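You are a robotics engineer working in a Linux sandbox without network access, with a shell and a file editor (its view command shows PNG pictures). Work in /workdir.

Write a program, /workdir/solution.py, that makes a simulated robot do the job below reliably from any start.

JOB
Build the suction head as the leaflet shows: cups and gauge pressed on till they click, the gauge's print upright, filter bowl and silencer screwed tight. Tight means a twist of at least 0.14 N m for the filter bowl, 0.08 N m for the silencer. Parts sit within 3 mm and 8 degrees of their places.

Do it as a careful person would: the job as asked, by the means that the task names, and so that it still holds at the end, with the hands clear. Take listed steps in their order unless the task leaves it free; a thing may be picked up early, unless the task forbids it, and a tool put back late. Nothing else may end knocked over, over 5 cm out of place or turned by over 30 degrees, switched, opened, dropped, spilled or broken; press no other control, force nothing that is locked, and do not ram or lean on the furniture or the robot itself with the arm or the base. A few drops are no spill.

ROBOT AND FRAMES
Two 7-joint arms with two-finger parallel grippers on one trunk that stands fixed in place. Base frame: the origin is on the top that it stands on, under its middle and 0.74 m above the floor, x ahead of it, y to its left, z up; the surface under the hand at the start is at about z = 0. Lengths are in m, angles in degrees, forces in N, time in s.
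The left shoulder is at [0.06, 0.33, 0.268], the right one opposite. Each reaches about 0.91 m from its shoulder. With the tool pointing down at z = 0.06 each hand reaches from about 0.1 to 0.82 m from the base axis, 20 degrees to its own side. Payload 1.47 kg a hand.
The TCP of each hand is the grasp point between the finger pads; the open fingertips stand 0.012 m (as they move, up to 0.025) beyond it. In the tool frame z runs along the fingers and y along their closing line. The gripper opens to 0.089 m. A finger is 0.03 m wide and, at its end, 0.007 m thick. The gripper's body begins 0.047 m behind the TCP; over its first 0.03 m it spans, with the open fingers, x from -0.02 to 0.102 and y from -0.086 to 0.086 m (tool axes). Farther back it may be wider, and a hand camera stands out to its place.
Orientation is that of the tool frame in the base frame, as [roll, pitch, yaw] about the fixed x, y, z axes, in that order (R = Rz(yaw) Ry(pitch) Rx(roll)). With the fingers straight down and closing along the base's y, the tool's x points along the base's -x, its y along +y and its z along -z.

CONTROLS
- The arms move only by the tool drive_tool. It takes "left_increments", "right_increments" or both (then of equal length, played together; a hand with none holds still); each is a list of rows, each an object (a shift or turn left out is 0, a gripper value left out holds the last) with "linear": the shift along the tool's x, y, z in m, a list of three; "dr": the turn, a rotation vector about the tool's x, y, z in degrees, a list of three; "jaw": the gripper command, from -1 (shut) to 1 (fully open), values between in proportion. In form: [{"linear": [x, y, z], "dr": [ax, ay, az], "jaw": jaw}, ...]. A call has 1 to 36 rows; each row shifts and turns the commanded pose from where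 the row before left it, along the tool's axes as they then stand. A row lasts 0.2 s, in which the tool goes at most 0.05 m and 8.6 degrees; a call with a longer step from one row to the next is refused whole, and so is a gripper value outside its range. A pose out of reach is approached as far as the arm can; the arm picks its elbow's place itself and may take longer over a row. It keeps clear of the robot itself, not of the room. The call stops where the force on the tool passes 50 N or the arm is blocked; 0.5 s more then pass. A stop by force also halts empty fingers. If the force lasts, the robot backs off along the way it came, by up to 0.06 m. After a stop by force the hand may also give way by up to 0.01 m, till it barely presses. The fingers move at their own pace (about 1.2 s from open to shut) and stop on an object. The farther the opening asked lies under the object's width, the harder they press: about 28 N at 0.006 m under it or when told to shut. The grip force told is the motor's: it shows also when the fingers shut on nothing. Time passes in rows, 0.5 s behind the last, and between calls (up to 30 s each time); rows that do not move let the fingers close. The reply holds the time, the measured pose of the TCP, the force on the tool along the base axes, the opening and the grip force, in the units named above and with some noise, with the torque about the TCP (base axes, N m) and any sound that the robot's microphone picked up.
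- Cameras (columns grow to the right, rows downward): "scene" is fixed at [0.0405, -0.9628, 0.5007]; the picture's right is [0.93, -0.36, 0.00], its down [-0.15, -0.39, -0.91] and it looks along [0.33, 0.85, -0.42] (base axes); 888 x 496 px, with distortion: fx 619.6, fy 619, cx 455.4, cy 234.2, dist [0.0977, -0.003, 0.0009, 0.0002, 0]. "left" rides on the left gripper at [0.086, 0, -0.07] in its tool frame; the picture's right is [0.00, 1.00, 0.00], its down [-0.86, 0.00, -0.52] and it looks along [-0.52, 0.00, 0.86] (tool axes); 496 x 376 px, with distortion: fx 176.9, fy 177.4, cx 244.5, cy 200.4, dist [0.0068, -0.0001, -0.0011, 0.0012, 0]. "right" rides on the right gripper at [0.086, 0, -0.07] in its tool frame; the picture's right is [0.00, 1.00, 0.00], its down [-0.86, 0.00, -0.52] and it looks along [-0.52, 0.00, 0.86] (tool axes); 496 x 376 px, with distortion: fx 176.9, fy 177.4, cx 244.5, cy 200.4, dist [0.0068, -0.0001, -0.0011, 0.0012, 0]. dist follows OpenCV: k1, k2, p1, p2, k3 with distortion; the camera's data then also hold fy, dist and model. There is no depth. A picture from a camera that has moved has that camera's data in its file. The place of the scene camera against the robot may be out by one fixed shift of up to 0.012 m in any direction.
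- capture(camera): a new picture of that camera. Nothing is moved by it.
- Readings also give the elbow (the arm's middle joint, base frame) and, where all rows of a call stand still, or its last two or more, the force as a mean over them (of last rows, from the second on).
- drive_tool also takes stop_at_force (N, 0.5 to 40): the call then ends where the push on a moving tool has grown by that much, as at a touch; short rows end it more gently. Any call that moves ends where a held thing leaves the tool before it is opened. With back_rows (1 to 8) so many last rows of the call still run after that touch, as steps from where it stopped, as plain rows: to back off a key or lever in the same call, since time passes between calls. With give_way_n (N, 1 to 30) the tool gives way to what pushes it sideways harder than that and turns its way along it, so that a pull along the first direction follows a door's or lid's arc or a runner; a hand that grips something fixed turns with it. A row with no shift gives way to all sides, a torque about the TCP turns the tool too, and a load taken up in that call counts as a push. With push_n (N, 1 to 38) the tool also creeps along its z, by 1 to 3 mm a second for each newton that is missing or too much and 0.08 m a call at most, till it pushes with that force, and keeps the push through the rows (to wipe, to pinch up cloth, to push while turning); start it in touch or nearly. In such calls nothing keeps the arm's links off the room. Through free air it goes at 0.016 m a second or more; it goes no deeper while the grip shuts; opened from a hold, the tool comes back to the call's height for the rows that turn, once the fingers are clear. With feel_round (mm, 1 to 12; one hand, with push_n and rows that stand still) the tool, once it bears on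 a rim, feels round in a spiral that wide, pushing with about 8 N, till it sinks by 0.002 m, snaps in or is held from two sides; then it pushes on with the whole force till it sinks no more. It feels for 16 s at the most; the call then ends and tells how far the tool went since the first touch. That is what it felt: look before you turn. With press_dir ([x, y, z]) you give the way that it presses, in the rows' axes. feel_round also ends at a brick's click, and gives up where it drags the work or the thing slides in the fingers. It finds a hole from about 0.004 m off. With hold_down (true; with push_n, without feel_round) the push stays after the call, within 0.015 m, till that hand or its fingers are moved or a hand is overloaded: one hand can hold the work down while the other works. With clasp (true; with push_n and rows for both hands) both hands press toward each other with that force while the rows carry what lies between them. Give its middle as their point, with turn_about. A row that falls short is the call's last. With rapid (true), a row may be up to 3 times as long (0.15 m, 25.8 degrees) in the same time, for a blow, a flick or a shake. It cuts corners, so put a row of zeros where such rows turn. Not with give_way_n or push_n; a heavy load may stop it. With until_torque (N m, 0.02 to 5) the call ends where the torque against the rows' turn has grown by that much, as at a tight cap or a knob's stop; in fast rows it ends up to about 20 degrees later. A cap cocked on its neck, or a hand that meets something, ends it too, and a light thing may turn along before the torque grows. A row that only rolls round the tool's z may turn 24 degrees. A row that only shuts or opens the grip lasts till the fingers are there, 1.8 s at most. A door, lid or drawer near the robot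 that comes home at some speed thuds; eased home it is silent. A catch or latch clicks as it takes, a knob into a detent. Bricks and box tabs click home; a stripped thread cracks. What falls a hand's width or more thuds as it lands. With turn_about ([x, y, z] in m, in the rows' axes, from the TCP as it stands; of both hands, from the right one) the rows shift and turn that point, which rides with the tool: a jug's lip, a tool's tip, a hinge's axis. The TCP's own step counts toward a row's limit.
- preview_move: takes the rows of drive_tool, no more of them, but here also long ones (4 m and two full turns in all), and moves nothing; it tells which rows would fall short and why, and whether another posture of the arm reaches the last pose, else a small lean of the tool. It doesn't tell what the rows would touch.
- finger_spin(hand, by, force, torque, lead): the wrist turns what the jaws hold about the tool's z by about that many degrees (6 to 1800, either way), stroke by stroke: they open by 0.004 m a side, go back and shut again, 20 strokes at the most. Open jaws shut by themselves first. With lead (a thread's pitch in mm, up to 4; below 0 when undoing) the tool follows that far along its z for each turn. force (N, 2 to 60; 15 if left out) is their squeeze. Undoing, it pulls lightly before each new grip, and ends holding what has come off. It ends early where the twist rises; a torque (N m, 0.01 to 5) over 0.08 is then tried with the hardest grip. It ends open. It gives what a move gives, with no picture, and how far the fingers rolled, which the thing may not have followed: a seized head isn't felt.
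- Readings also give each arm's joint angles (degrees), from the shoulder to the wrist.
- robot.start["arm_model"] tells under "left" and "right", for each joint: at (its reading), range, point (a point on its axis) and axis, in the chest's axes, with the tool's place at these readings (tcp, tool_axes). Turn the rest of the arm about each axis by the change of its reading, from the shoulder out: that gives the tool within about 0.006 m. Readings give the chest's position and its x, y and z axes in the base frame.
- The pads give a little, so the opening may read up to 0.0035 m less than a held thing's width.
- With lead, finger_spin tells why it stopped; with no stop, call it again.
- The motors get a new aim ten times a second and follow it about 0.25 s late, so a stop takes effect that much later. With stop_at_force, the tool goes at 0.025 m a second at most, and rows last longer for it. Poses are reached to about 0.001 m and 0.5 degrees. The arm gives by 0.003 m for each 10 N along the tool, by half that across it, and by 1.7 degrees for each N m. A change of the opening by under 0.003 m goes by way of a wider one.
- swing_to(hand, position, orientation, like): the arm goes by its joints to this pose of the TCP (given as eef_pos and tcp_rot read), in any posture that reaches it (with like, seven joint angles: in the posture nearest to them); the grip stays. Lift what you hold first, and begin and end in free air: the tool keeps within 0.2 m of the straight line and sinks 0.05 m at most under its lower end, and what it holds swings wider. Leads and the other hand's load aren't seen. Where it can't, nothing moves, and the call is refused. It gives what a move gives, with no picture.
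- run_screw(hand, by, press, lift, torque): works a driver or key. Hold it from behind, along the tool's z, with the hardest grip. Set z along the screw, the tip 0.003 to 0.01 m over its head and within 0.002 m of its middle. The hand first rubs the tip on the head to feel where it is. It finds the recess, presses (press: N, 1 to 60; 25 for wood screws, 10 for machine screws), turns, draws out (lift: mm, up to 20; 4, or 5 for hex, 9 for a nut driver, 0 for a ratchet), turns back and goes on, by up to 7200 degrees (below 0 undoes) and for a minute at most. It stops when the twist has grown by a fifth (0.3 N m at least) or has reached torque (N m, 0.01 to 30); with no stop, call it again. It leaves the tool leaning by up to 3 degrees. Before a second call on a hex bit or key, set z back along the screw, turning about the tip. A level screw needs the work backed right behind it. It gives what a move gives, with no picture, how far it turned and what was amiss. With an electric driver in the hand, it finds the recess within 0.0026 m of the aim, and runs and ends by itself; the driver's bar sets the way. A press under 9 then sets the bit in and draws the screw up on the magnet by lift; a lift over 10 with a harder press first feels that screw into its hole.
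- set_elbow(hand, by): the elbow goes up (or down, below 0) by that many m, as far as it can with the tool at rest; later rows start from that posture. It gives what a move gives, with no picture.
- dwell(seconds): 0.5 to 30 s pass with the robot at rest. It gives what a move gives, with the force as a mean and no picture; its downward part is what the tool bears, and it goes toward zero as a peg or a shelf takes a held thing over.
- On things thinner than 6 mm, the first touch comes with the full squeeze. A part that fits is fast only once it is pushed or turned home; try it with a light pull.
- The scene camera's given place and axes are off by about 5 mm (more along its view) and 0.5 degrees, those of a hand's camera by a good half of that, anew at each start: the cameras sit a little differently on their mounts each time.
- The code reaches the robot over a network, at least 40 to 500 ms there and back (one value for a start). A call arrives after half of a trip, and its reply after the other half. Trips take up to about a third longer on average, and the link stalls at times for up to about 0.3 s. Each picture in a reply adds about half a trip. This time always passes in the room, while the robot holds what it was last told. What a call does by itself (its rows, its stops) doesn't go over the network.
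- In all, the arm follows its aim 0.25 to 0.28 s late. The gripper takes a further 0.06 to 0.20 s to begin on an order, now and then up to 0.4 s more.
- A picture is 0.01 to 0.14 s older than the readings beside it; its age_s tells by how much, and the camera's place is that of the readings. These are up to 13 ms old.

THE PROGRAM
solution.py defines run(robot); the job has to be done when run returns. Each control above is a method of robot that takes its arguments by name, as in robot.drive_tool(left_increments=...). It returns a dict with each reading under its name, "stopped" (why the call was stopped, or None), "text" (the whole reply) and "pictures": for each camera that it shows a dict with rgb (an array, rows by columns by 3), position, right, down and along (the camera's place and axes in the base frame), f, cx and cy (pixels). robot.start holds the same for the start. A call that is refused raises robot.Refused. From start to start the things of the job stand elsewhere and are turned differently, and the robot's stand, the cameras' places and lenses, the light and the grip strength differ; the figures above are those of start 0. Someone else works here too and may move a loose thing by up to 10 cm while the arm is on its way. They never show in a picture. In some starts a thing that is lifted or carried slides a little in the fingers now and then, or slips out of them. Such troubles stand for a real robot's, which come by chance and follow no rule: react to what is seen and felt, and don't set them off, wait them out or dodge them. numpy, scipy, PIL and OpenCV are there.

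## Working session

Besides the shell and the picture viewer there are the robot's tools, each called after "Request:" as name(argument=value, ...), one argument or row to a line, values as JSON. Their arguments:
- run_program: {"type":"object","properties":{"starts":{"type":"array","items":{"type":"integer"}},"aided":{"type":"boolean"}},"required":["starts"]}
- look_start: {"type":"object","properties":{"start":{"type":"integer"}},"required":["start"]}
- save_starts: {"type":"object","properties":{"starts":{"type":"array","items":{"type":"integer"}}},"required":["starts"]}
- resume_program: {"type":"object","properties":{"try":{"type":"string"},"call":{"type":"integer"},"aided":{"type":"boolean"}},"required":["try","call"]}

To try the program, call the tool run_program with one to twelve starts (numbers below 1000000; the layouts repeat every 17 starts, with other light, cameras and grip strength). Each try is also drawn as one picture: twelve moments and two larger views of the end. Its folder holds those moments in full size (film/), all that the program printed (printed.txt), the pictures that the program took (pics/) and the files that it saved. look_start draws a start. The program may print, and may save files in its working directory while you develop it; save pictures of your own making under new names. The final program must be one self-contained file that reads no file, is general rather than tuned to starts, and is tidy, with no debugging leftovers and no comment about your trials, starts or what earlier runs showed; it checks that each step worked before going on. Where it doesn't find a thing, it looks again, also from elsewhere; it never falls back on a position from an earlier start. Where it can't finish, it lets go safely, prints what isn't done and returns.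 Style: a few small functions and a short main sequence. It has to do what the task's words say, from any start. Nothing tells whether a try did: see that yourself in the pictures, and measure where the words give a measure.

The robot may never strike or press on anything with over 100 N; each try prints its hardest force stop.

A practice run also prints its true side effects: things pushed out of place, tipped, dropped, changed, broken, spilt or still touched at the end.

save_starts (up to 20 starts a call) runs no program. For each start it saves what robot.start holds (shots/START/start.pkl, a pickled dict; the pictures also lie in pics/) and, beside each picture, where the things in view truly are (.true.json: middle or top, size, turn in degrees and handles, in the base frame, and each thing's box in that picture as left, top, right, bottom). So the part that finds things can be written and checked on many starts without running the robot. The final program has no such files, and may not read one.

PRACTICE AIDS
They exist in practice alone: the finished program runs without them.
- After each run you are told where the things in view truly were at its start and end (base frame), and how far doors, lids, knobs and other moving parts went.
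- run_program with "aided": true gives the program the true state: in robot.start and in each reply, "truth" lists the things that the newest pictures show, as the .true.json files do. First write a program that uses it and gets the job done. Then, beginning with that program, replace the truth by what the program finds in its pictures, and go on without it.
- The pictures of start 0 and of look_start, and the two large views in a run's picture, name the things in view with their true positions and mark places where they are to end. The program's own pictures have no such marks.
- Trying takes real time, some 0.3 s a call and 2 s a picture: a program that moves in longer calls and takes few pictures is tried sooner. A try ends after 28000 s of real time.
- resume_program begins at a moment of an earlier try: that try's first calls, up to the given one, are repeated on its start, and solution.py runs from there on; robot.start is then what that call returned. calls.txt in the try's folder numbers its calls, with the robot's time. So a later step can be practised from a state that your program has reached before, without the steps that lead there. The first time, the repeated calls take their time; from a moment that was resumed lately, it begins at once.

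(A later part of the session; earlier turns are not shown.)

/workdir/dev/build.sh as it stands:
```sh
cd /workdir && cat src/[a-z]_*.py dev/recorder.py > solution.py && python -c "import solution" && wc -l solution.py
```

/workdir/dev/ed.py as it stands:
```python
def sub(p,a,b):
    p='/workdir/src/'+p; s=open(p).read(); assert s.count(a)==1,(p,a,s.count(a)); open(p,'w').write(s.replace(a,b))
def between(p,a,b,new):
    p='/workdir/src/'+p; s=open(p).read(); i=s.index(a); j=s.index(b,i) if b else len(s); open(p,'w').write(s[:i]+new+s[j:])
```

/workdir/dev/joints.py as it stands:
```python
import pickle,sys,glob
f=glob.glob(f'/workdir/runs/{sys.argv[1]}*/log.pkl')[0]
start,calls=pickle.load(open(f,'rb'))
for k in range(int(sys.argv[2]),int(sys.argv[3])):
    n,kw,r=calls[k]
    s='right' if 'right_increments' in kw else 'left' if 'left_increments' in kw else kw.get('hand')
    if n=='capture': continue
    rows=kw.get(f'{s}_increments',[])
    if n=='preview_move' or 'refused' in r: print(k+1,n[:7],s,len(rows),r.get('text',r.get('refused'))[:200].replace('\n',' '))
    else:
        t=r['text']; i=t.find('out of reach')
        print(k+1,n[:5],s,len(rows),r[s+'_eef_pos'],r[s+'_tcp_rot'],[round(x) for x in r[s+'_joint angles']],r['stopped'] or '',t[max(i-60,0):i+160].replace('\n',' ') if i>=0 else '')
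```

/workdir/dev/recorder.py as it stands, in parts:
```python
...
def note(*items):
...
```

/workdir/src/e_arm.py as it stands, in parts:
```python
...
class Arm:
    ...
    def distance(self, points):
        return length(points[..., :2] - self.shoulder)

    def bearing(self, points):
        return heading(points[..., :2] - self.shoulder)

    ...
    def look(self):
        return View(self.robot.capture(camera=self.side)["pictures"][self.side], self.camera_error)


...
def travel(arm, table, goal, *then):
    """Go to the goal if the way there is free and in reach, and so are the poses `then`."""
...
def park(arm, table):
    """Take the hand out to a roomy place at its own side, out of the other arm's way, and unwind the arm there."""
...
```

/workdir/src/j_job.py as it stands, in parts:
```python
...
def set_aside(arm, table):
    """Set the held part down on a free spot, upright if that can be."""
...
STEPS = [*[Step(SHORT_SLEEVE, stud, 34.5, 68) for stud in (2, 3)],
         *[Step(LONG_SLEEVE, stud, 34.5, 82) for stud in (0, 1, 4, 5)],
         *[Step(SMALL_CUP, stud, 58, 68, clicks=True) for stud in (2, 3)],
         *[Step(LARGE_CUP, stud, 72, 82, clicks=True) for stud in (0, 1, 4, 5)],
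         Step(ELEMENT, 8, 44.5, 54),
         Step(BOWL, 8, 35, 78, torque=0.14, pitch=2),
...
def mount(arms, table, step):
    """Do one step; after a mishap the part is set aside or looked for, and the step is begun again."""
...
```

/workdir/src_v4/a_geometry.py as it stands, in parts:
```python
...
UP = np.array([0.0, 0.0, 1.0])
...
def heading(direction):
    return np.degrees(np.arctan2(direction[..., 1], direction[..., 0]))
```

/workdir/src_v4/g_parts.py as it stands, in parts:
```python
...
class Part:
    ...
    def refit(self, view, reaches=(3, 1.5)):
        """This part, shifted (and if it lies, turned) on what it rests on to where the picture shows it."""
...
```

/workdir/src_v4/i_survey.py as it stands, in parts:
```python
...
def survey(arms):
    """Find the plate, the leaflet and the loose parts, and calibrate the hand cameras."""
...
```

View /workdir/runs/022_start2007/film.png

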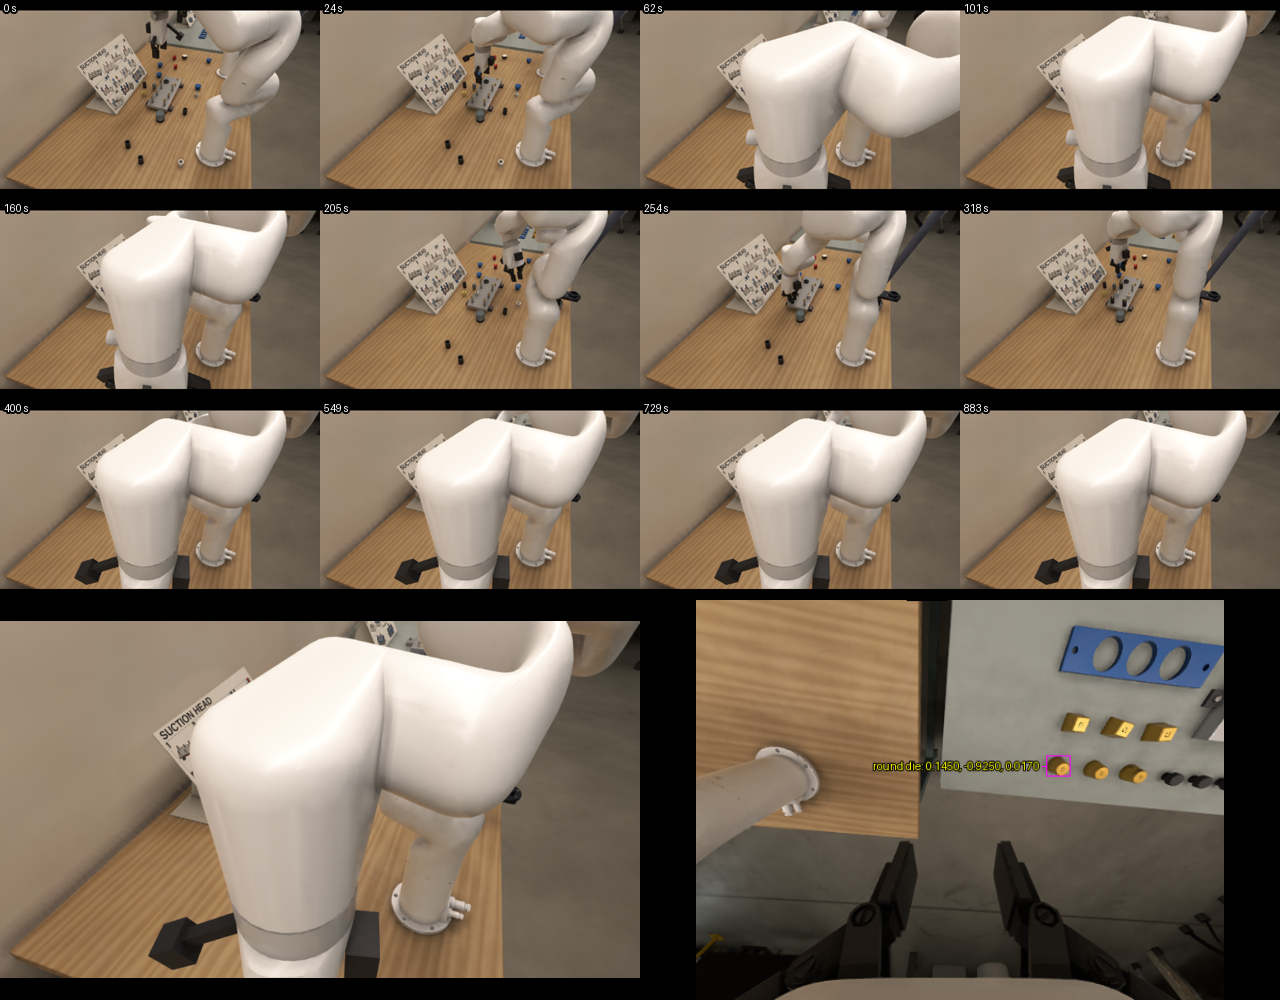

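```bash
cd /workdir && awk '$1>=183 && $1<=212' runs/022_start2008/notes.txt | cut -c1-220; python dev/joints.py 022_start2008 184 194 | cut -c1-200; echo; awk '$1>=100 && $1<=135' runs/022_start2005/notes.txt | cut -c1-200; echo; head -12 runs/022_start2001/notes.txt | cut -c1-250; tail -5 runs/022_start2008/printed.txt
```

```text
183 304s STEP large cup [-122.0, 35.0, 72.0]
183 304s plan right [152.7, -521.04, 14.85] [0.0, 0.0, 1.0] 3.5 of [np.float64(inf), np.float64(3.5)]
187 311s close large cup [153.11, -521.57, 0.0] [0.0, 0.0, 1.0] score 3.24 shift [0.414, -0.531, 0.0]
190 315s grasp right [0.16, -0.524, 0.03, 160.883, 0.0] off [0.276, 0.667, -0.0] width 0.0 38.0
191 317s TROUBLE the fingers didn't get the part
193 318s search [(array([ 506.37991165, -395.14077155,   14.85      ]), np.float64(1.0), np.float64(3.0212684610374265)), (array([ 481.87523703, -638.4092439 ,   14.85      ]), np.float64(1.0), np.float64(2.5687796777382
193 318s plan right [170.41, -473.74, 15.05] [0.057, -0.944, 0.326] 31.5 of [np.float64(inf), np.float64(31.5)]
197 325s close large cup [169.0, -459.07, 10.21] [0.062, -0.943, 0.326] score 3.4 shift [-0.49, 0.658, 0.0]
200 331s grasp right [0.171, -0.486, 0.031, 93.769, 15.0] off [-0.21, 1.04, -1.02] width 37.5 38.0
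200 331s TROUBLE the part can't be mounted as it is held
205 345s aside [0.292, 0.096, 0.031, 241.383, -56.3] tilt 0 bottom -0.002
208 348s plan right [227.43, -568.96, 14.85] [0.0, 0.0, 1.0] 0.0 of [np.float64(inf), np.float64(0.0)]
185 drive right 14 [0.1595, -0.5235, 0.1064] [179.9, -0.1, -19.3] [-40, -49, -28, 174, -26, 55, -25]  
186 drive right 1 [0.1597, -0.5234, 0.1065] [179.9, -0.1, -19.3] [-40, -50, -28, 174, -26, 55, -24]  
188 drive right 1 [0.1605, -0.5237, 0.0653] [-180.0, 0.0, -18.8] [-41, -39, -32, 177, -30, 41, -24]  
189 drive right 1 [0.1609, -0.5255, 0.0321] [179.9, -0.2, -19.4] [-40, -26, -34, 178, -32, 28, -24]  
190 drive right 1 [0.16, -0.5232, 0.03] [179.6, 0.0, -19.3] [-41, -26, -34, 178, -33, 27, -23]  
191 drive right 1 [0.16, -0.5234, 0.0302] [179.7, -0.1, -19.3] [-41, -26, -34, 178, -33, 27, -23]  
192 drive right 4 [0.1595, -0.5241, 0.1747] [180.0, -0.3, -19.3] [-38, -57, -23, 166, -20, 70, -25]  
194 preview right 16 every row is in reach

100 207s STEP long sleeve [-122.0, 35.0, 34.5]
100 207s plan left [205.7, 388.78, 18.55] [0.0, 0.0, 1.0] 34.3 of [np.float64(34.3), np.float64(34.3)]
104 218s close long sleeve [205.8, 388.97, 0.0] [0.0, 0.0, 1.0] score 1.45 shift [0.098, 0.192, 0.0]
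109 227s grasp left [0.208, 0.401, 0.039, 261.971, 27.0] off [-0.14, 1.8, -1.39] width 21.6 22.0
109 227s TROUBLE the part can't be mounted as it is held
113 238s aside [0.202, 0.091, 0.037, 238.3, 27.0] tilt 0 bottom -0.084
116 241s plan left [212.33, 431.96, 18.55] [0.0, 0.0, 1.0] 32.7 of [np.float64(32.7), np.float64(42.5)]
120 255s close long sleeve [212.49, 432.14, 0.0] [0.0, 0.0, 1.0] score 2.55 shift [0.161, 0.171, 0.0]
124 263s grasp left [0.215, 0.431, 0.04, 333.797, -15.0] off [-0.88, -1.06, -0.99] width 20.5 22.0
124 263s TROUBLE the part can't be mounted as it is held
128 274s aside [0.32, 0.252, 0.038, 253.922, -15.1] tilt 0 bottom -0.154
131 277s plan left [320.24, 255.63, 18.55] [0.0, 0.0, 1.0] 0.2 of [np.float64(0.2), np.float64(0.2)]
135 292s close long sleeve [320.55, 256.16, 0.0] [0.0, 0.0, 1.0] score 2.67 shift [0.316, 0.523, 0.0]

2 0s match 2.21 1.74
56 99s calibrated [0.37, -0.07, -89.96] [0.35, 4.78, -2.09, 2.63, 0.67, 3.0, 2.45, 2.31, 4.8, -5.47, -1.01, -3.65] 0.835
56 99s STEP short sleeve [-55.0, 35.0, 34.5]
56 99s plan left [496.04, 239.29, 11.6] [0.0, 0.0, 1.0] 0.2 of [np.float64(0.2), np.float64(19.2)]
63 141s close short sleeve [496.47, 239.71, 0.0] [0.0, 0.0, 1.0] score 2.62 shift [0.427, 0.418, 0.0]
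67 148s grasp left [0.496, 0.24, 0.031, 153.248, 0.0] off [-1.67, 0.99, 1.3] width 20.8 22.0
73 159s at -0.703  [-1.1, 1.0, 0.8]
73 159s at -0.703  [-1.1, 1.0, 0.8]
73 159s at -0.703  [-1.1, 1.0, 0.8]
75 161s STEP short sleeve [-55.0, -35.0, 34.5]
75 161s plan left [544.89, 246.9, 11.6] [0.0, 0.0, 1.0] 0.2 of [np.float64(0.2), np.float64(33.5)]
79 169s close short sleeve [544.76, 246.99, 0.0] [0.0, 0.0, 1.0] score 2.42 shift [-0.133, 0.082, 0.0]
The suction head is built.
```

```bash
cd /workdir/dev && python - <<'E'
from ed import *
between('j_job.py','def clear_hands(arms, table):',None,'''def inspect(arms, table):
    """Look at the finished head from well above it; returns the uppermost parts that don't show in their places."""
    over, unseen = table.plate.origin + UP * 0.28, [part for part in table.mounted if not part.kind.tube]
    arm = min(arms, key=lambda arm: arm.distance(over) + 0.1 * arm.parked)
    twists = (heading(table.plate.axes[:, 1]) - arm.bearing(over) + np.array([0, 180])) % 360
    park(arm.other, table)
    for twist in sorted(twists, key=lambda twist: abs(twist - 180)):
        if unseen and travel(arm, table, np.array([*over, arm.bearing(over) + twist, 0])):
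            view = arm.look()
            note("inspect", [(p.kind.name, round(p.refit(view).score, 2)) for p in unseen])
            unseen = [part for part in unseen if part.refit(view).score < 1]
    return unseen


def clear_hands(arms, table):
    for arm in arms:
        with suppress(Trouble, arm.robot.Refused):
            if arm.held:
                set_aside(arm, table)
            park(arm, table)


def run(robot):
    arms = left, right = Arm(robot, "left"), Arm(robot, "right")
    left.other, right.other, table = right, left, None
    try:
        table = survey(arms)
        for step in STEPS:
            note("STEP", step.kind.name, step.seat * 1000)
            mount(arms, table, step)
        unseen = ", ".join(part.kind.name for part in inspect(arms, table))
        print(f"All parts were mounted, but these don't show in their places: {unseen}" if unseen else "The suction head is built.")
    except (Lost, robot.Refused) as reason:
        print(f"Stopped: {reason}. Not mounted:", ", ".join(kind.name for kind in table.wanted) if table else "all parts")
        if table:
            clear_hands(arms, table)
''')
E
cd .. && sh dev/build.sh
```

```text
1262 solution.py
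```

Request:
run_program(
  starts=[2009,2010,2011,2012,2013,2014,2015,2016],
)

```text
start 2009: the program ran to its end; ended at 919 s after 435 calls; force stops 0; side effects: none; picture: runs/023_start2009/film.png
truly, at the start (base frame, m): long spacer sleeve middle [0.278, 0.234, 0.019], turned -120.0 degrees; long spacer sleeve middle [0.325, 0.31, 0.019], turned 167.0 degrees; short spacer sleeve middle [0.179, 0.29, 0.012], turned -5.0 degrees; short spacer sleeve middle [0.22, 0.052, 0.012], turned -111.0 degrees; long spacer sleeve middle [0.507, 0.069, 0.019], turned 32.0 degrees; long spacer sleeve middle [0.41, 0.27, 0.019], turned 35.0 degrees; filter element middle [0.25, 0.378, 0.017], turned 177.0 degrees; large suction cup middle [0.199, -0.167, 0.015], turned -169.0 degrees; large suction cup middle [0.273, -0.171, 0.015], turned 79.0 degrees; large suction cup middle [0.221, -0.036, 0.015], turned -170.0 degrees; large suction cup middle [0.346, -0.273, 0.015], turned -126.0 degrees; small suction cup middle [0.43, -0.169, 0.015], turned 134.0 degrees; small suction cup middle [0.232, -0.261, 0.015], turned -150.0 degrees; filter bowl middle [0.261, 0.12, 0.026], turned 38.0 degrees; silencer middle [0.459, 0.011, 0.023], turned 28.0 degrees; vacuum gauge middle [0.473, -0.271, 0.015], turned 100.0 degrees
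truly, at the end (base frame, m): long spacer sleeve middle [0.335, 0.152, 0.053], turned -128.0 degrees; long spacer sleeve middle [0.405, 0.018, 0.053], turned 84.0 degrees; short spacer sleeve middle [0.335, 0.085, 0.046], turned 16.0 degrees; short spacer sleeve middle [0.405, 0.085, 0.046], turned -100.0 degrees; long spacer sleeve middle [0.405, 0.152, 0.053], turned 62.0 degrees; long spacer sleeve middle [0.335, 0.018, 0.053], turned 40.0 degrees; filter element middle [0.398, -0.052, 0.061], turned -170.0 degrees; large suction cup middle [0.335, 0.152, 0.087], turned -99.0 degrees; large suction cup middle [0.405, 0.018, 0.087], turned 118.0 degrees; large suction cup middle [0.405, 0.152, 0.087], turned -175.0 degrees; large suction cup middle [0.335, 0.018, 0.087], turned -65.0 degrees; small suction cup middle [0.335, 0.085, 0.073], turned 100.0 degrees; small suction cup middle [0.405, 0.085, 0.073], turned -82.0 degrees; filter bowl middle [0.398, -0.052, 0.061], turned -130.0 degrees; silencer middle [0.338, -0.098, 0.057], turned -5.0 degrees; vacuum gauge middle [0.335, -0.04, 0.049], turned -90.0 degrees
The suction head is built.

start 2010: the program ran to its end; ended at 829 s after 373 calls; force stops 0; side effects: none; picture: runs/023_start2010/film.png
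truly, at the start (base frame, m): long spacer sleeve middle [0.07, 0.207, 0.019], turned 159.0 degrees; long spacer sleeve middle [0.183, 0.065, 0.019], turned 179.0 degrees; short spacer sleeve middle [0.163, 0.186, 0.012], turned -50.0 degrees; short spacer sleeve middle [0.058, 0.123, 0.012], turned -109.0 degrees; long spacer sleeve middle [0.288, 0.269, 0.019], turned 97.0 degrees; long spacer sleeve middle [0.427, 0.057, 0.019], turned -120.0 degrees; filter element middle [0.282, -0.188, 0.017], turned -128.0 degrees; large suction cup middle [0.732, -0.246, 0.015], turned 52.0 degrees; large suction cup middle [0.431, -0.337, 0.015], turned -112.0 degrees; large suction cup middle [0.45, -0.435, 0.015], turned 179.0 degrees; large suction cup middle [0.652, -0.408, 0.015], turned -17.0 degrees; small suction cup middle [0.5, -0.277, 0.015], turned 49.0 degrees; small suction cup middle [0.648, -0.163, 0.015], turned -32.0 degrees; filter bowl middle [0.214, 0.123, 0.026], turned 72.0 degrees; silencer middle [0.445, -0.025, 0.023], turned 26.0 degrees; vacuum gauge middle [0.558, -0.137, 0.015], turned -27.0 degrees
truly, at the end (base frame, m): long spacer sleeve middle [0.415, -0.055, 0.053], turned -159.0 degrees; long spacer sleeve middle [0.32, 0.04, 0.053], turned 146.0 degrees; short spacer sleeve middle [0.318, -0.057, 0.046], turned -90.0 degrees; short spacer sleeve middle [0.367, -0.008, 0.046], turned 164.0 degrees; long spacer sleeve middle [0.366, -0.104, 0.053], turned 126.0 degrees; long spacer sleeve middle [0.271, -0.01, 0.053], turned -95.0 degrees; filter element middle [0.459, -0.109, 0.061], turned -102.0 degrees; large suction cup middle [0.366, -0.104, 0.087], turned 141.0 degrees; large suction cup middle [0.32, 0.04, 0.087], turned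 5.0 degrees; large suction cup middle [0.271, -0.009, 0.087], turned -169.0 degrees; large suction cup middle [0.415, -0.054, 0.087], turned 73.0 degrees; small suction cup middle [0.368, -0.007, 0.073], turned 134.0 degrees; small suction cup middle [0.318, -0.057, 0.073], turned 45.0 degrees; filter bowl middle [0.46, -0.109, 0.061], turned -133.0 degrees; silencer middle [0.45, -0.184, 0.057], turned 24.0 degrees; vacuum gauge middle [0.407, -0.145, 0.049], turned -45.0 degrees
The suction head is built.

start 2011: the program ran to its end; ended at 1247 s after 570 calls; force stops 0; side effects: none; picture: runs/023_start2011/film.png
truly, at the start (base frame, m): long spacer sleeve middle [0.43, 0.176, 0.019], turned 69.0 degrees; long spacer sleeve middle [0.349, 0.343, 0.019], turned -37.0 degrees; short spacer sleeve middle [0.275, 0.278, 0.012], turned -148.0 degrees; short spacer sleeve middle [0.153, 0.092, 0.012], turned 50.0 degrees; long spacer sleeve middle [0.22, 0.269, 0.019], turned -88.0 degrees; long spacer sleeve middle [0.358, 0.22, 0.019], turned -26.0 degrees; filter element middle [0.122, 0.214, 0.017], turned -5.0 degrees; large suction cup middle [0.072, 0.114, 0.015], turned -31.0 degrees; large suction cup middle [0.103, -0.144, 0.015], turned 82.0 degrees; large suction cup middle [0.385, 0.09, 0.015], turned 104.0 degrees; large suction cup middle [0.269, -0.285, 0.015], turned 99.0 degrees; small suction cup middle [0.242, -0.128, 0.015], turned -27.0 degrees; small suction cup middle [0.396, -0.021, 0.015], turned -93.0 degrees; silencer middle [0.152, -0.192, 0.023], turned 73.0 degrees; vacuum gauge middle [0.443, -0.236, 0.015], turned -89.0 degrees; leaflet middle [0.564, 0.066, 0.133], turned -91.0 degrees
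truly, at the end (base frame, m): long spacer sleeve middle [0.305, 0.069, 0.053], turned 89.0 degrees; long spacer sleeve middle [0.235, 0.068, 0.053], turned -97.0 degrees; short spacer sleeve middle [0.235, 0.135, 0.046], turned -135.0 degrees; short spacer sleeve middle [0.305, 0.135, 0.046], turned 49.0 degrees; long spacer sleeve middle [0.305, 0.202, 0.053], turned -97.0 degrees; long spacer sleeve middle [0.235, 0.202, 0.053], turned -21.0 degrees; filter element middle [0.297, -0.002, 0.061], turned 4.0 degrees; large suction cup middle [0.305, 0.202, 0.087], turned 58.0 degrees; large suction cup middle [0.305, 0.068, 0.087], turned 104.0 degrees; large suction cup middle [0.235, 0.202, 0.087], turned 74.0 degrees; large suction cup middle [0.235, 0.068, 0.087], turned 129.0 degrees; small suction cup middle [0.235, 0.135, 0.073], turned 39.0 degrees; small suction cup middle [0.305, 0.135, 0.073], turned -70.0 degrees; filter bowl middle [0.298, -0.002, 0.061], turned -81.0 degrees; silencer middle [0.238, -0.048, 0.057], turned -4.0 degrees; vacuum gauge middle [0.235, 0.01, 0.049], turned -90.0 degrees
The suction head is built.

start 2012: the program ran to its end; ended at 882 s after 419 calls; force stops 0; side effects: none; picture: runs/023_start2012/film.png
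truly, at the start (base frame, m): long spacer sleeve middle [0.416, 0.025, 0.019], turned 172.0 degrees; long spacer sleeve middle [0.307, 0.113, 0.019], turned -110.0 degrees; short spacer sleeve middle [0.325, 0.164, 0.012], turned 79.0 degrees; short spacer sleeve middle [0.124, -0.102, 0.012], turned 10.0 degrees; long spacer sleeve middle [0.394, 0.099, 0.019], turned 95.0 degrees; long spacer sleeve middle [0.378, 0.303, 0.019], turned 107.0 degrees; filter element middle [0.411, 0.163, 0.017], turned -36.0 degrees; large suction cup middle [0.524, -0.306, 0.015], turned 178.0 degrees; large suction cup middle [0.274, -0.261, 0.015], turned -153.0 degrees; large suction cup middle [0.185, -0.107, 0.015], turned -14.0 degrees; small suction cup middle [0.229, -0.515, 0.015], turned -2.0 degrees; small suction cup middle [0.084, -0.031, 0.015], turned 162.0 degrees; filter bowl middle [0.115, 0.117, 0.026], turned -77.0 degrees; silencer middle [0.37, -0.062, 0.023], turned 30.0 degrees; vacuum gauge middle [0.328, -0.384, 0.015], turned 123.0 degrees; leaflet middle [0.56, -0.03, 0.133], turned -90.0 degrees
truly, at the end (base frame, m): long spacer sleeve middle [0.305, 0.051, 0.053], turned -156.0 degrees; long spacer sleeve middle [0.235, 0.052, 0.053], turned -96.0 degrees; short spacer sleeve middle [0.235, -0.015, 0.046], turned 70.0 degrees; short spacer sleeve middle [0.305, -0.015, 0.046], turned -29.0 degrees; long spacer sleeve middle [0.305, -0.082, 0.053], turned 105.0 degrees; long spacer sleeve middle [0.234, -0.082, 0.053], turned 44.0 degrees; filter element middle [0.298, -0.152, 0.061], turned -38.0 degrees; large suction cup middle [0.305, -0.082, 0.087], turned -95.0 degrees; large suction cup middle [0.305, 0.052, 0.087], turned -69.0 degrees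; large suction cup middle [0.235, 0.052, 0.087], turned -106.0 degrees; large suction cup middle [0.235, -0.082, 0.087], turned -60.0 degrees; small suction cup middle [0.235, -0.015, 0.073], turned 122.0 degrees; small suction cup middle [0.305, -0.015, 0.073], turned 163.0 degrees; filter bowl middle [0.298, -0.152, 0.061], turned 46.0 degrees; silencer middle [0.238, -0.198, 0.057], turned -4.0 degrees; vacuum gauge middle [0.235, -0.14, 0.049], turned -89.0 degrees
The suction head is built.

start 2013: the program ran to its end; ended at 950 s after 414 calls; force stops 0; side effects: none; picture: runs/023_start2013/film.png
truly, at the start (base frame, m): long spacer sleeve middle [0.442, -0.008, 0.019], turned 147.0 degrees; long spacer sleeve middle [0.292, -0.238, 0.019], turned 177.0 degrees; short spacer sleeve middle [0.442, -0.169, 0.012], turned -39.0 degrees; short spacer sleeve middle [0.589, 0.19, 0.012], turned 152.0 degrees; long spacer sleeve middle [0.442, 0.212, 0.019], turned -36.0 degrees; long spacer sleeve middle [0.334, 0.143, 0.019], turned -95.0 degrees; filter element middle [0.513, -0.155, 0.017], turned -15.0 degrees; large suction cup middle [0.182, -0.295, 0.015], turned -94.0 degrees; large suction cup middle [0.468, -0.528, 0.015], turned -157.0 degrees; large suction cup middle [0.337, -0.515, 0.015], turned 170.0 degrees; large suction cup middle [0.484, -0.357, 0.015], turned 15.0 degrees; small suction cup middle [0.157, -0.587, 0.015], turned 140.0 degrees; filter bowl middle [0.138, 0.221, 0.026], turned 14.0 degrees; silencer middle [0.406, -0.489, 0.023], turned -20.0 degrees; vacuum gauge middle [0.38, -0.59, 0.015], turned 0.0 degrees; leaflet middle [0.658, -0.146, 0.133], turned -87.0 degrees
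truly, at the end (base frame, m): long spacer sleeve middle [0.405, -0.182, 0.053], turned 103.0 degrees; long spacer sleeve middle [0.335, -0.182, 0.053], turned -162.0 degrees; short spacer sleeve middle [0.405, -0.115, 0.046], turned -17.0 degrees; short spacer sleeve middle [0.335, -0.116, 0.046], turned 91.0 degrees; long spacer sleeve middle [0.335, -0.047, 0.053], turned -73.0 degrees; long spacer sleeve middle [0.405, -0.048, 0.053], turned -125.0 degrees; filter element middle [0.398, -0.252, 0.061], turned -16.0 degrees; large suction cup middle [0.405, -0.048, 0.087], turned -71.0 degrees; large suction cup middle [0.335, -0.182, 0.087], turned -90.0 degrees; large suction cup middle [0.335, -0.048, 0.087], turned -157.0 degrees; large suction cup middle [0.405, -0.182, 0.087], turned 71.0 degrees; small suction cup middle [0.405, -0.115, 0.073], turned -82.0 degrees; small suction cup middle [0.335, -0.115, 0.073], turned -52.0 degrees; filter bowl middle [0.398, -0.252, 0.061], turned 124.0 degrees; silencer middle [0.338, -0.298, 0.057], turned 27.0 degrees; vacuum gauge middle [0.335, -0.24, 0.049], turned -90.0 degrees
The suction head is built.

start 2014: the program ran to its end; ended at 861 s after 390 calls; force stops 0; side effects: none; picture: runs/023_start2014/film.png
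truly, at the start (base frame, m): long spacer sleeve middle [0.409, 0.037, 0.019], turned 48.0 degrees; long spacer sleeve middle [0.44, 0.17, 0.019], turned -58.0 degrees; short spacer sleeve middle [0.331, 0.362, 0.012], turned -83.0 degrees; short spacer sleeve middle [0.401, 0.275, 0.012], turned -123.0 degrees; long spacer sleeve middle [0.145, 0.072, 0.019], turned 64.0 degrees; filter element middle [0.221, 0.038, 0.017], turned -92.0 degrees; large suction cup middle [0.233, -0.017, 0.015], turned -55.0 degrees; large suction cup middle [0.279, -0.254, 0.015], turned -121.0 degrees; large suction cup middle [0.387, -0.213, 0.015], turned 73.0 degrees; large suction cup middle [0.072, -0.123, 0.015], turned -14.0 degrees; small suction cup middle [0.557, -0.217, 0.015], turned -17.0 degrees; small suction cup middle [0.313, -0.315, 0.015], turned -8.0 degrees; filter bowl middle [0.181, 0.249, 0.026], turned 64.0 degrees; silencer middle [0.38, -0.366, 0.023], turned -107.0 degrees; vacuum gauge middle [0.4, -0.295, 0.015], turned 41.0 degrees; leaflet middle [0.597, 0.056, 0.133], turned -91.0 degrees
truly, at the end (base frame, m): long spacer sleeve middle [0.285, -0.032, 0.053], turned 16.0 degrees; long spacer sleeve middle [0.355, -0.032, 0.053], turned -57.0 degrees; short spacer sleeve middle [0.285, 0.035, 0.046], turned -98.0 degrees; short spacer sleeve middle [0.355, 0.036, 0.046], turned -128.0 degrees; long spacer sleeve middle [0.354, 0.102, 0.053], turned 111.0 degrees; long spacer sleeve middle [0.285, 0.102, 0.053], turned -168.0 degrees; filter element middle [0.348, -0.102, 0.061], turned 179.0 degrees; large suction cup middle [0.285, -0.032, 0.087], turned -64.0 degrees; large suction cup middle [0.285, 0.102, 0.087], turned -17.0 degrees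; large suction cup middle [0.355, -0.032, 0.087], turned 100.0 degrees; large suction cup middle [0.355, 0.102, 0.087], turned -89.0 degrees; small suction cup middle [0.285, 0.035, 0.073], turned 58.0 degrees; small suction cup middle [0.355, 0.035, 0.073], turned 39.0 degrees; filter bowl middle [0.348, -0.102, 0.061], turned 174.0 degrees; silencer middle [0.288, -0.148, 0.057], turned -32.0 degrees; vacuum gauge middle [0.285, -0.09, 0.049], turned -89.0 degrees
The suction head is built.

start 2015: the program ran to its end; ended at 1133 s after 570 calls; force stops 0; side effects: none; picture: runs/023_start2015/film.png
truly, at the start (base frame, m): long spacer sleeve middle [0.268, 0.209, 0.019], turned 161.0 degrees; long spacer sleeve middle [0.276, 0.417, 0.019], turned 160.0 degrees; short spacer sleeve middle [0.475, 0.359, 0.012], turned 146.0 degrees; short spacer sleeve middle [0.266, 0.046, 0.012], turned 23.0 degrees; long spacer sleeve middle [0.338, 0.376, 0.019], turned 87.0 degrees; long spacer sleeve middle [0.266, 0.317, 0.019], turned 115.0 degrees; filter element middle [0.477, 0.074, 0.017], turned -3.0 degrees; large suction cup middle [0.17, 0.105, 0.015], turned 130.0 degrees; large suction cup middle [0.383, -0.291, 0.015], turned -170.0 degrees; large suction cup middle [0.106, -0.146, 0.015], turned 54.0 degrees; large suction cup middle [0.417, -0.211, 0.015], turned 77.0 degrees; small suction cup middle [0.512, -0.052, 0.015], turned 163.0 degrees; small suction cup middle [0.498, -0.182, 0.015], turned 45.0 degrees; filter bowl middle [0.606, 0.341, 0.026], turned 165.0 degrees; silencer middle [0.268, -0.206, 0.023], turned -42.0 degrees; vacuum gauge middle [0.425, -0.132, 0.015], turned -93.0 degrees
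truly, at the end (base frame, m): long spacer sleeve middle [0.405, 0.118, 0.053], turned 176.0 degrees; long spacer sleeve middle [0.335, 0.253, 0.053], turned 151.0 degrees; short spacer sleeve middle [0.335, 0.186, 0.046], turned 83.0 degrees; short spacer sleeve middle [0.405, 0.186, 0.046], turned -14.0 degrees; long spacer sleeve middle [0.335, 0.118, 0.053], turned 7.0 degrees; long spacer sleeve middle [0.405, 0.253, 0.053], turned 121.0 degrees; filter element middle [0.398, 0.048, 0.061], turned 17.0 degrees; large suction cup middle [0.405, 0.252, 0.087], turned -119.0 degrees; large suction cup middle [0.405, 0.118, 0.087], turned -79.0 degrees; large suction cup middle [0.335, 0.118, 0.087], turned 10.0 degrees; large suction cup middle [0.335, 0.252, 0.087], turned -167.0 degrees; small suction cup middle [0.405, 0.185, 0.073], turned -127.0 degrees; small suction cup middle [0.335, 0.185, 0.073], turned 127.0 degrees; filter bowl middle [0.398, 0.048, 0.061], turned 66.0 degrees; silencer middle [0.338, 0.002, 0.057], turned 7.0 degrees; vacuum gauge middle [0.335, 0.06, 0.049], turned -90.0 degrees
The suction head is built.

start 2016: the program ran to its end; ended at 878 s after 383 calls; force stops 0; side effects: none; picture: runs/023_start2016/film.png
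truly, at the start (base frame, m): long spacer sleeve middle [0.252, 0.107, 0.019], turned -140.0 degrees; long spacer sleeve middle [0.26, -0.117, 0.019], turned 50.0 degrees; short spacer sleeve middle [0.235, 0.023, 0.012], turned 156.0 degrees; short spacer sleeve middle [0.113, 0.124, 0.012], turned 75.0 degrees; long spacer sleeve middle [0.333, 0.181, 0.019], turned -49.0 degrees; long spacer sleeve middle [0.307, 0.285, 0.019], turned -71.0 degrees; filter element middle [0.18, 0.164, 0.017], turned 176.0 degrees; large suction cup middle [0.176, -0.253, 0.015], turned -91.0 degrees; large suction cup middle [0.453, -0.113, 0.015], turned -19.0 degrees; large suction cup middle [0.451, -0.239, 0.015], turned -88.0 degrees; large suction cup middle [0.504, -0.18, 0.015], turned 91.0 degrees; small suction cup middle [0.508, -0.398, 0.015], turned 147.0 degrees; small suction cup middle [0.363, -0.264, 0.015], turned -2.0 degrees; filter bowl middle [0.396, 0.14, 0.026], turned -41.0 degrees; silencer middle [0.47, -0.549, 0.023], turned -133.0 degrees; vacuum gauge middle [0.288, -0.235, 0.015], turned -8.0 degrees
truly, at the end (base frame, m): long spacer sleeve middle [0.335, 0.053, 0.053], turned -170.0 degrees; long spacer sleeve middle [0.405, 0.052, 0.053], turned 78.0 degrees; short spacer sleeve middle [0.406, -0.015, 0.046], turned 163.0 degrees; short spacer sleeve middle [0.335, -0.015, 0.046], turned 5.0 degrees; long spacer sleeve middle [0.405, -0.081, 0.053], turned -74.0 degrees; long spacer sleeve middle [0.336, -0.082, 0.053], turned -63.0 degrees; filter element middle [0.399, -0.152, 0.061], turned 118.0 degrees; large suction cup middle [0.405, 0.052, 0.087], turned -43.0 degrees; large suction cup middle [0.405, -0.082, 0.087], turned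 -12.0 degrees; large suction cup middle [0.335, 0.052, 0.087], turned -1.0 degrees; large suction cup middle [0.335, -0.082, 0.087], turned 129.0 degrees; small suction cup middle [0.335, -0.015, 0.073], turned -125.0 degrees; small suction cup middle [0.405, -0.015, 0.073], turned 73.0 degrees; filter bowl middle [0.398, -0.152, 0.061], turned 141.0 degrees; silencer middle [0.338, -0.198, 0.057], turned -111.0 degrees; vacuum gauge middle [0.335, -0.14, 0.049], turned -90.0 degrees
The suction head is built.
```

```bash
cd /workdir && python dev/brief.py 023 | cut -c1-330; grep -h inspect runs/023*/notes.txt | sed 's/np.float64//g' | cut -c1-260; for r in runs/023_*; do python - "$r" <<'E'
import pickle,sys,re
start,calls=pickle.load(open(sys.argv[1]+'/log.pkl','rb'))
t=[c[2].get('text','') for c in calls]
print(sys.argv[1],'leant',[i+1 for i,x in enumerate(t) if 'leant' in x],'snaps',sum(c[2].get('heard','').count('snap') for c in calls if c[2].get('heard')), 'other', [(i+1,c[2]['heard']) for i,c in enumerate(calls) if c[2].get('heard') not in (None,'snap')])
E
done
```

```text
023_start2009 
  80 short sleeve: regrasp@88 aside0/0 
  187 small cup: regrasp@196 aside0/0 
  311 filter element: regrasp@319 aside0/-0 
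  344 filter bowl: TIGHT [0.24, 0.34, 0.29] 
  369 silencer: TIGHT [0.11, 0.21, 0.18] 
  398 gauge: MET@408
023_start2010 
  71 short sleeve: regrasp@78 aside0/0 
  132 long sleeve: regrasp@140 aside0/1 
  297 filter bowl: TIGHT [0.48, 0.48] 
  323 silencer: TIGHT [0.14, 0.15, 0.12]
023_start2011 
  97 long sleeve: regrasp@104 aside0/-0 
  246 large cup: regrasp@253 aside0/-0 
  293 filter element: regrasp@300 aside0/0 
  321 filter bowl: regrasp@328 aside0/-0 TIGHT [0.43, 0.29] 
  359 silencer: regrasp@366 SLIP@371 lie90 regrasp@380 aside0/-2 the part doesn't go over its stud@406 aside0/-0 the part doesn't go over its stud@428 aside0/0 the part doesn't go over its stud@450 aside0/0 LEFT@467 SLIP@468 lie90 regrasp@476 aside90/-0 CHANGED@487 lie90 regrasp@495 LEFT@498 SLIP@499 search*2 LOOSE [0.0, 0.0, 0.
023_start2012 
  175 small cup: regrasp@183 aside0/-0 
  223 large cup: regrasp@230 aside0/-0 
  252 large cup: the part doesn't click home@269 aside0/-1 
  345 filter bowl: TIGHT [0.56, 0.37] 
  369 silencer: TIGHT [0.14, 0.44]
023_start2013 
  203 large cup: regrasp@210 aside0/-1 
  306 filter bowl: regrasp@314 aside0/0 TIGHT [0.23, 0.45, 0.33] 
  345 silencer: LOOSE [0.02, -0.02, 0.02, 0.01, 0.03, 0.01, 0.06, 0.01, 0.05, -0.03, 0.02, 0.01, 0.02, 0.0 TIGHT [0.17, 0.36]
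023_start2014 
  102 long sleeve: regrasp@109 aside0/-0 
  299 filter bowl: regrasp@308 aside0/-0 TIGHT [0.75] 
  339 silencer: TIGHT [0.16, 0.14, 0.2] 
  363 gauge: dial -2.0
023_start2015 
  203 large cup: the part doesn't click home@224 aside0/0 
  247 large cup: regrasp@256 aside0/2 LEFT@273 SLIP@274 search*6 lie180 regrasp@298 aside90/2 search*2 lie71 regrasp@317 aside0/-1 
  403 filter bowl: LEFT@418 SLIP@419 search*5 lie90 regrasp@440 aside90/10 lie90 regrasp@456 aside0/3 TIGHT [1.03] 
  486 silencer: MET@493 LOOSE [0.0, -0.01, 0.02, 0.03, -0.03, -0.02, -0.04, -0.01, 0.01, -0.01, 0.0, 0.02, 0.03, 0 TIGHT [0.04, 0.31, 0.39]
023_start2016 
  196 large cup: regrasp@203 aside0/-0 
  287 filter bowl: TIGHT [0.29, 0.15, 0.57] 
  311 silencer: LOOSE [-0.01, 0.01, 0.0, -0.04, 0.0, -0.04, 0.0, -0.03, 0.02, -0.02, -0.01, -0.02, 0.02, 0 TIGHT [0.11, 0.26, 0.26]
432 911s inspect [('small cup', (2.18)), ('small cup', (2.41)), ('large cup', (2.74)), ('large cup', (2.7)), ('large cup', (2.76)), ('large cup', (2.88)), ('filter bowl', (0.8)), ('silencer', (1.34)), ('gauge', (2.31))]
435 919s inspect [('filter bowl', (1.87))]
370 820s inspect [('small cup', (2.17)), ('small cup', (2.68)), ('large cup', (2.82)), ('large cup', (2.91)), ('large cup', (2.77)), ('large cup', (2.75)), ('filter bowl', (0.97)), ('silencer', (1.23)), ('gauge', (2.24))]
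373 829s inspect [('filter bowl', (1.93))]
567 1238s inspect [('small cup', (2.14)), ('small cup', (2.91)), ('large cup', (2.91)), ('large cup', (2.91)), ('large cup', (2.72)), ('large cup', (3.13)), ('filter bowl', (0.8)), ('silencer', (1.44)), ('gauge', (2.57))]
570 1246s inspect [('filter bowl', (1.99))]
416 874s inspect [('small cup', (2.49)), ('small cup', (2.58)), ('large cup', (2.93)), ('large cup', (2.72)), ('large cup', (2.64)), ('large cup', (2.9)), ('filter bowl', (0.86)), ('silencer', (1.29)), ('gauge', (2.39))]
419 882s inspect [('filter bowl', (2.0))]
411 940s inspect [('small cup', (2.48)), ('small cup', (2.73)), ('large cup', (3.04)), ('large cup', (2.72)), ('large cup', (2.43)), ('large cup', (2.82)), ('filter bowl', (0.84)), ('silencer', (1.31)), ('gauge', (2.38))]
414 950s inspect [('filter bowl', (2.15))]
387 852s inspect [('small cup', (2.36)), ('small cup', (2.56)), ('large cup', (3.0)), ('large cup', (3.02)), ('large cup', (2.73)), ('large cup', (3.11)), ('filter bowl', (0.67)), ('silencer', (1.38)), ('gauge', (2.37))]
390 860s inspect [('filter bowl', (2.04))]
567 1125s inspect [('small cup', (2.64)), ('small cup', (2.75)), ('large cup', (2.73)), ('large cup', (2.96)), ('large cup', (2.46)), ('large cup', (2.95)), ('filter bowl', (0.87)), ('silencer', (1.34)), ('gauge', (2.39))]
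570 1133s inspect [('filter bowl', (2.03))]
380 869s inspect [('small cup', (2.35)), ('small cup', (2.61)), ('large cup', (2.99)), ('large cup', (2.76)), ('large cup', (2.58)), ('large cup', (3.01)), ('filter bowl', (0.8)), ('silencer', (1.39)), ('gauge', (2.69))]
383 877s inspect [('filter bowl', (1.95))]
runs/023_start2009 leant [] snaps 7 other []
runs/023_start2010 leant [] snaps 7 other []
runs/023_start2011 leant [] snaps 7 other [(465, 'thud'), (498, 'thud')]
runs/023_start2012 leant [] snaps 7 other []
runs/023_start2013 leant [] snaps 7 other []
runs/023_start2014 leant [] snaps 7 other []
runs/023_start2015 leant [] snaps 7 other [(273, 'thud')]
runs/023_start2016 leant [] snaps 7 other []
```

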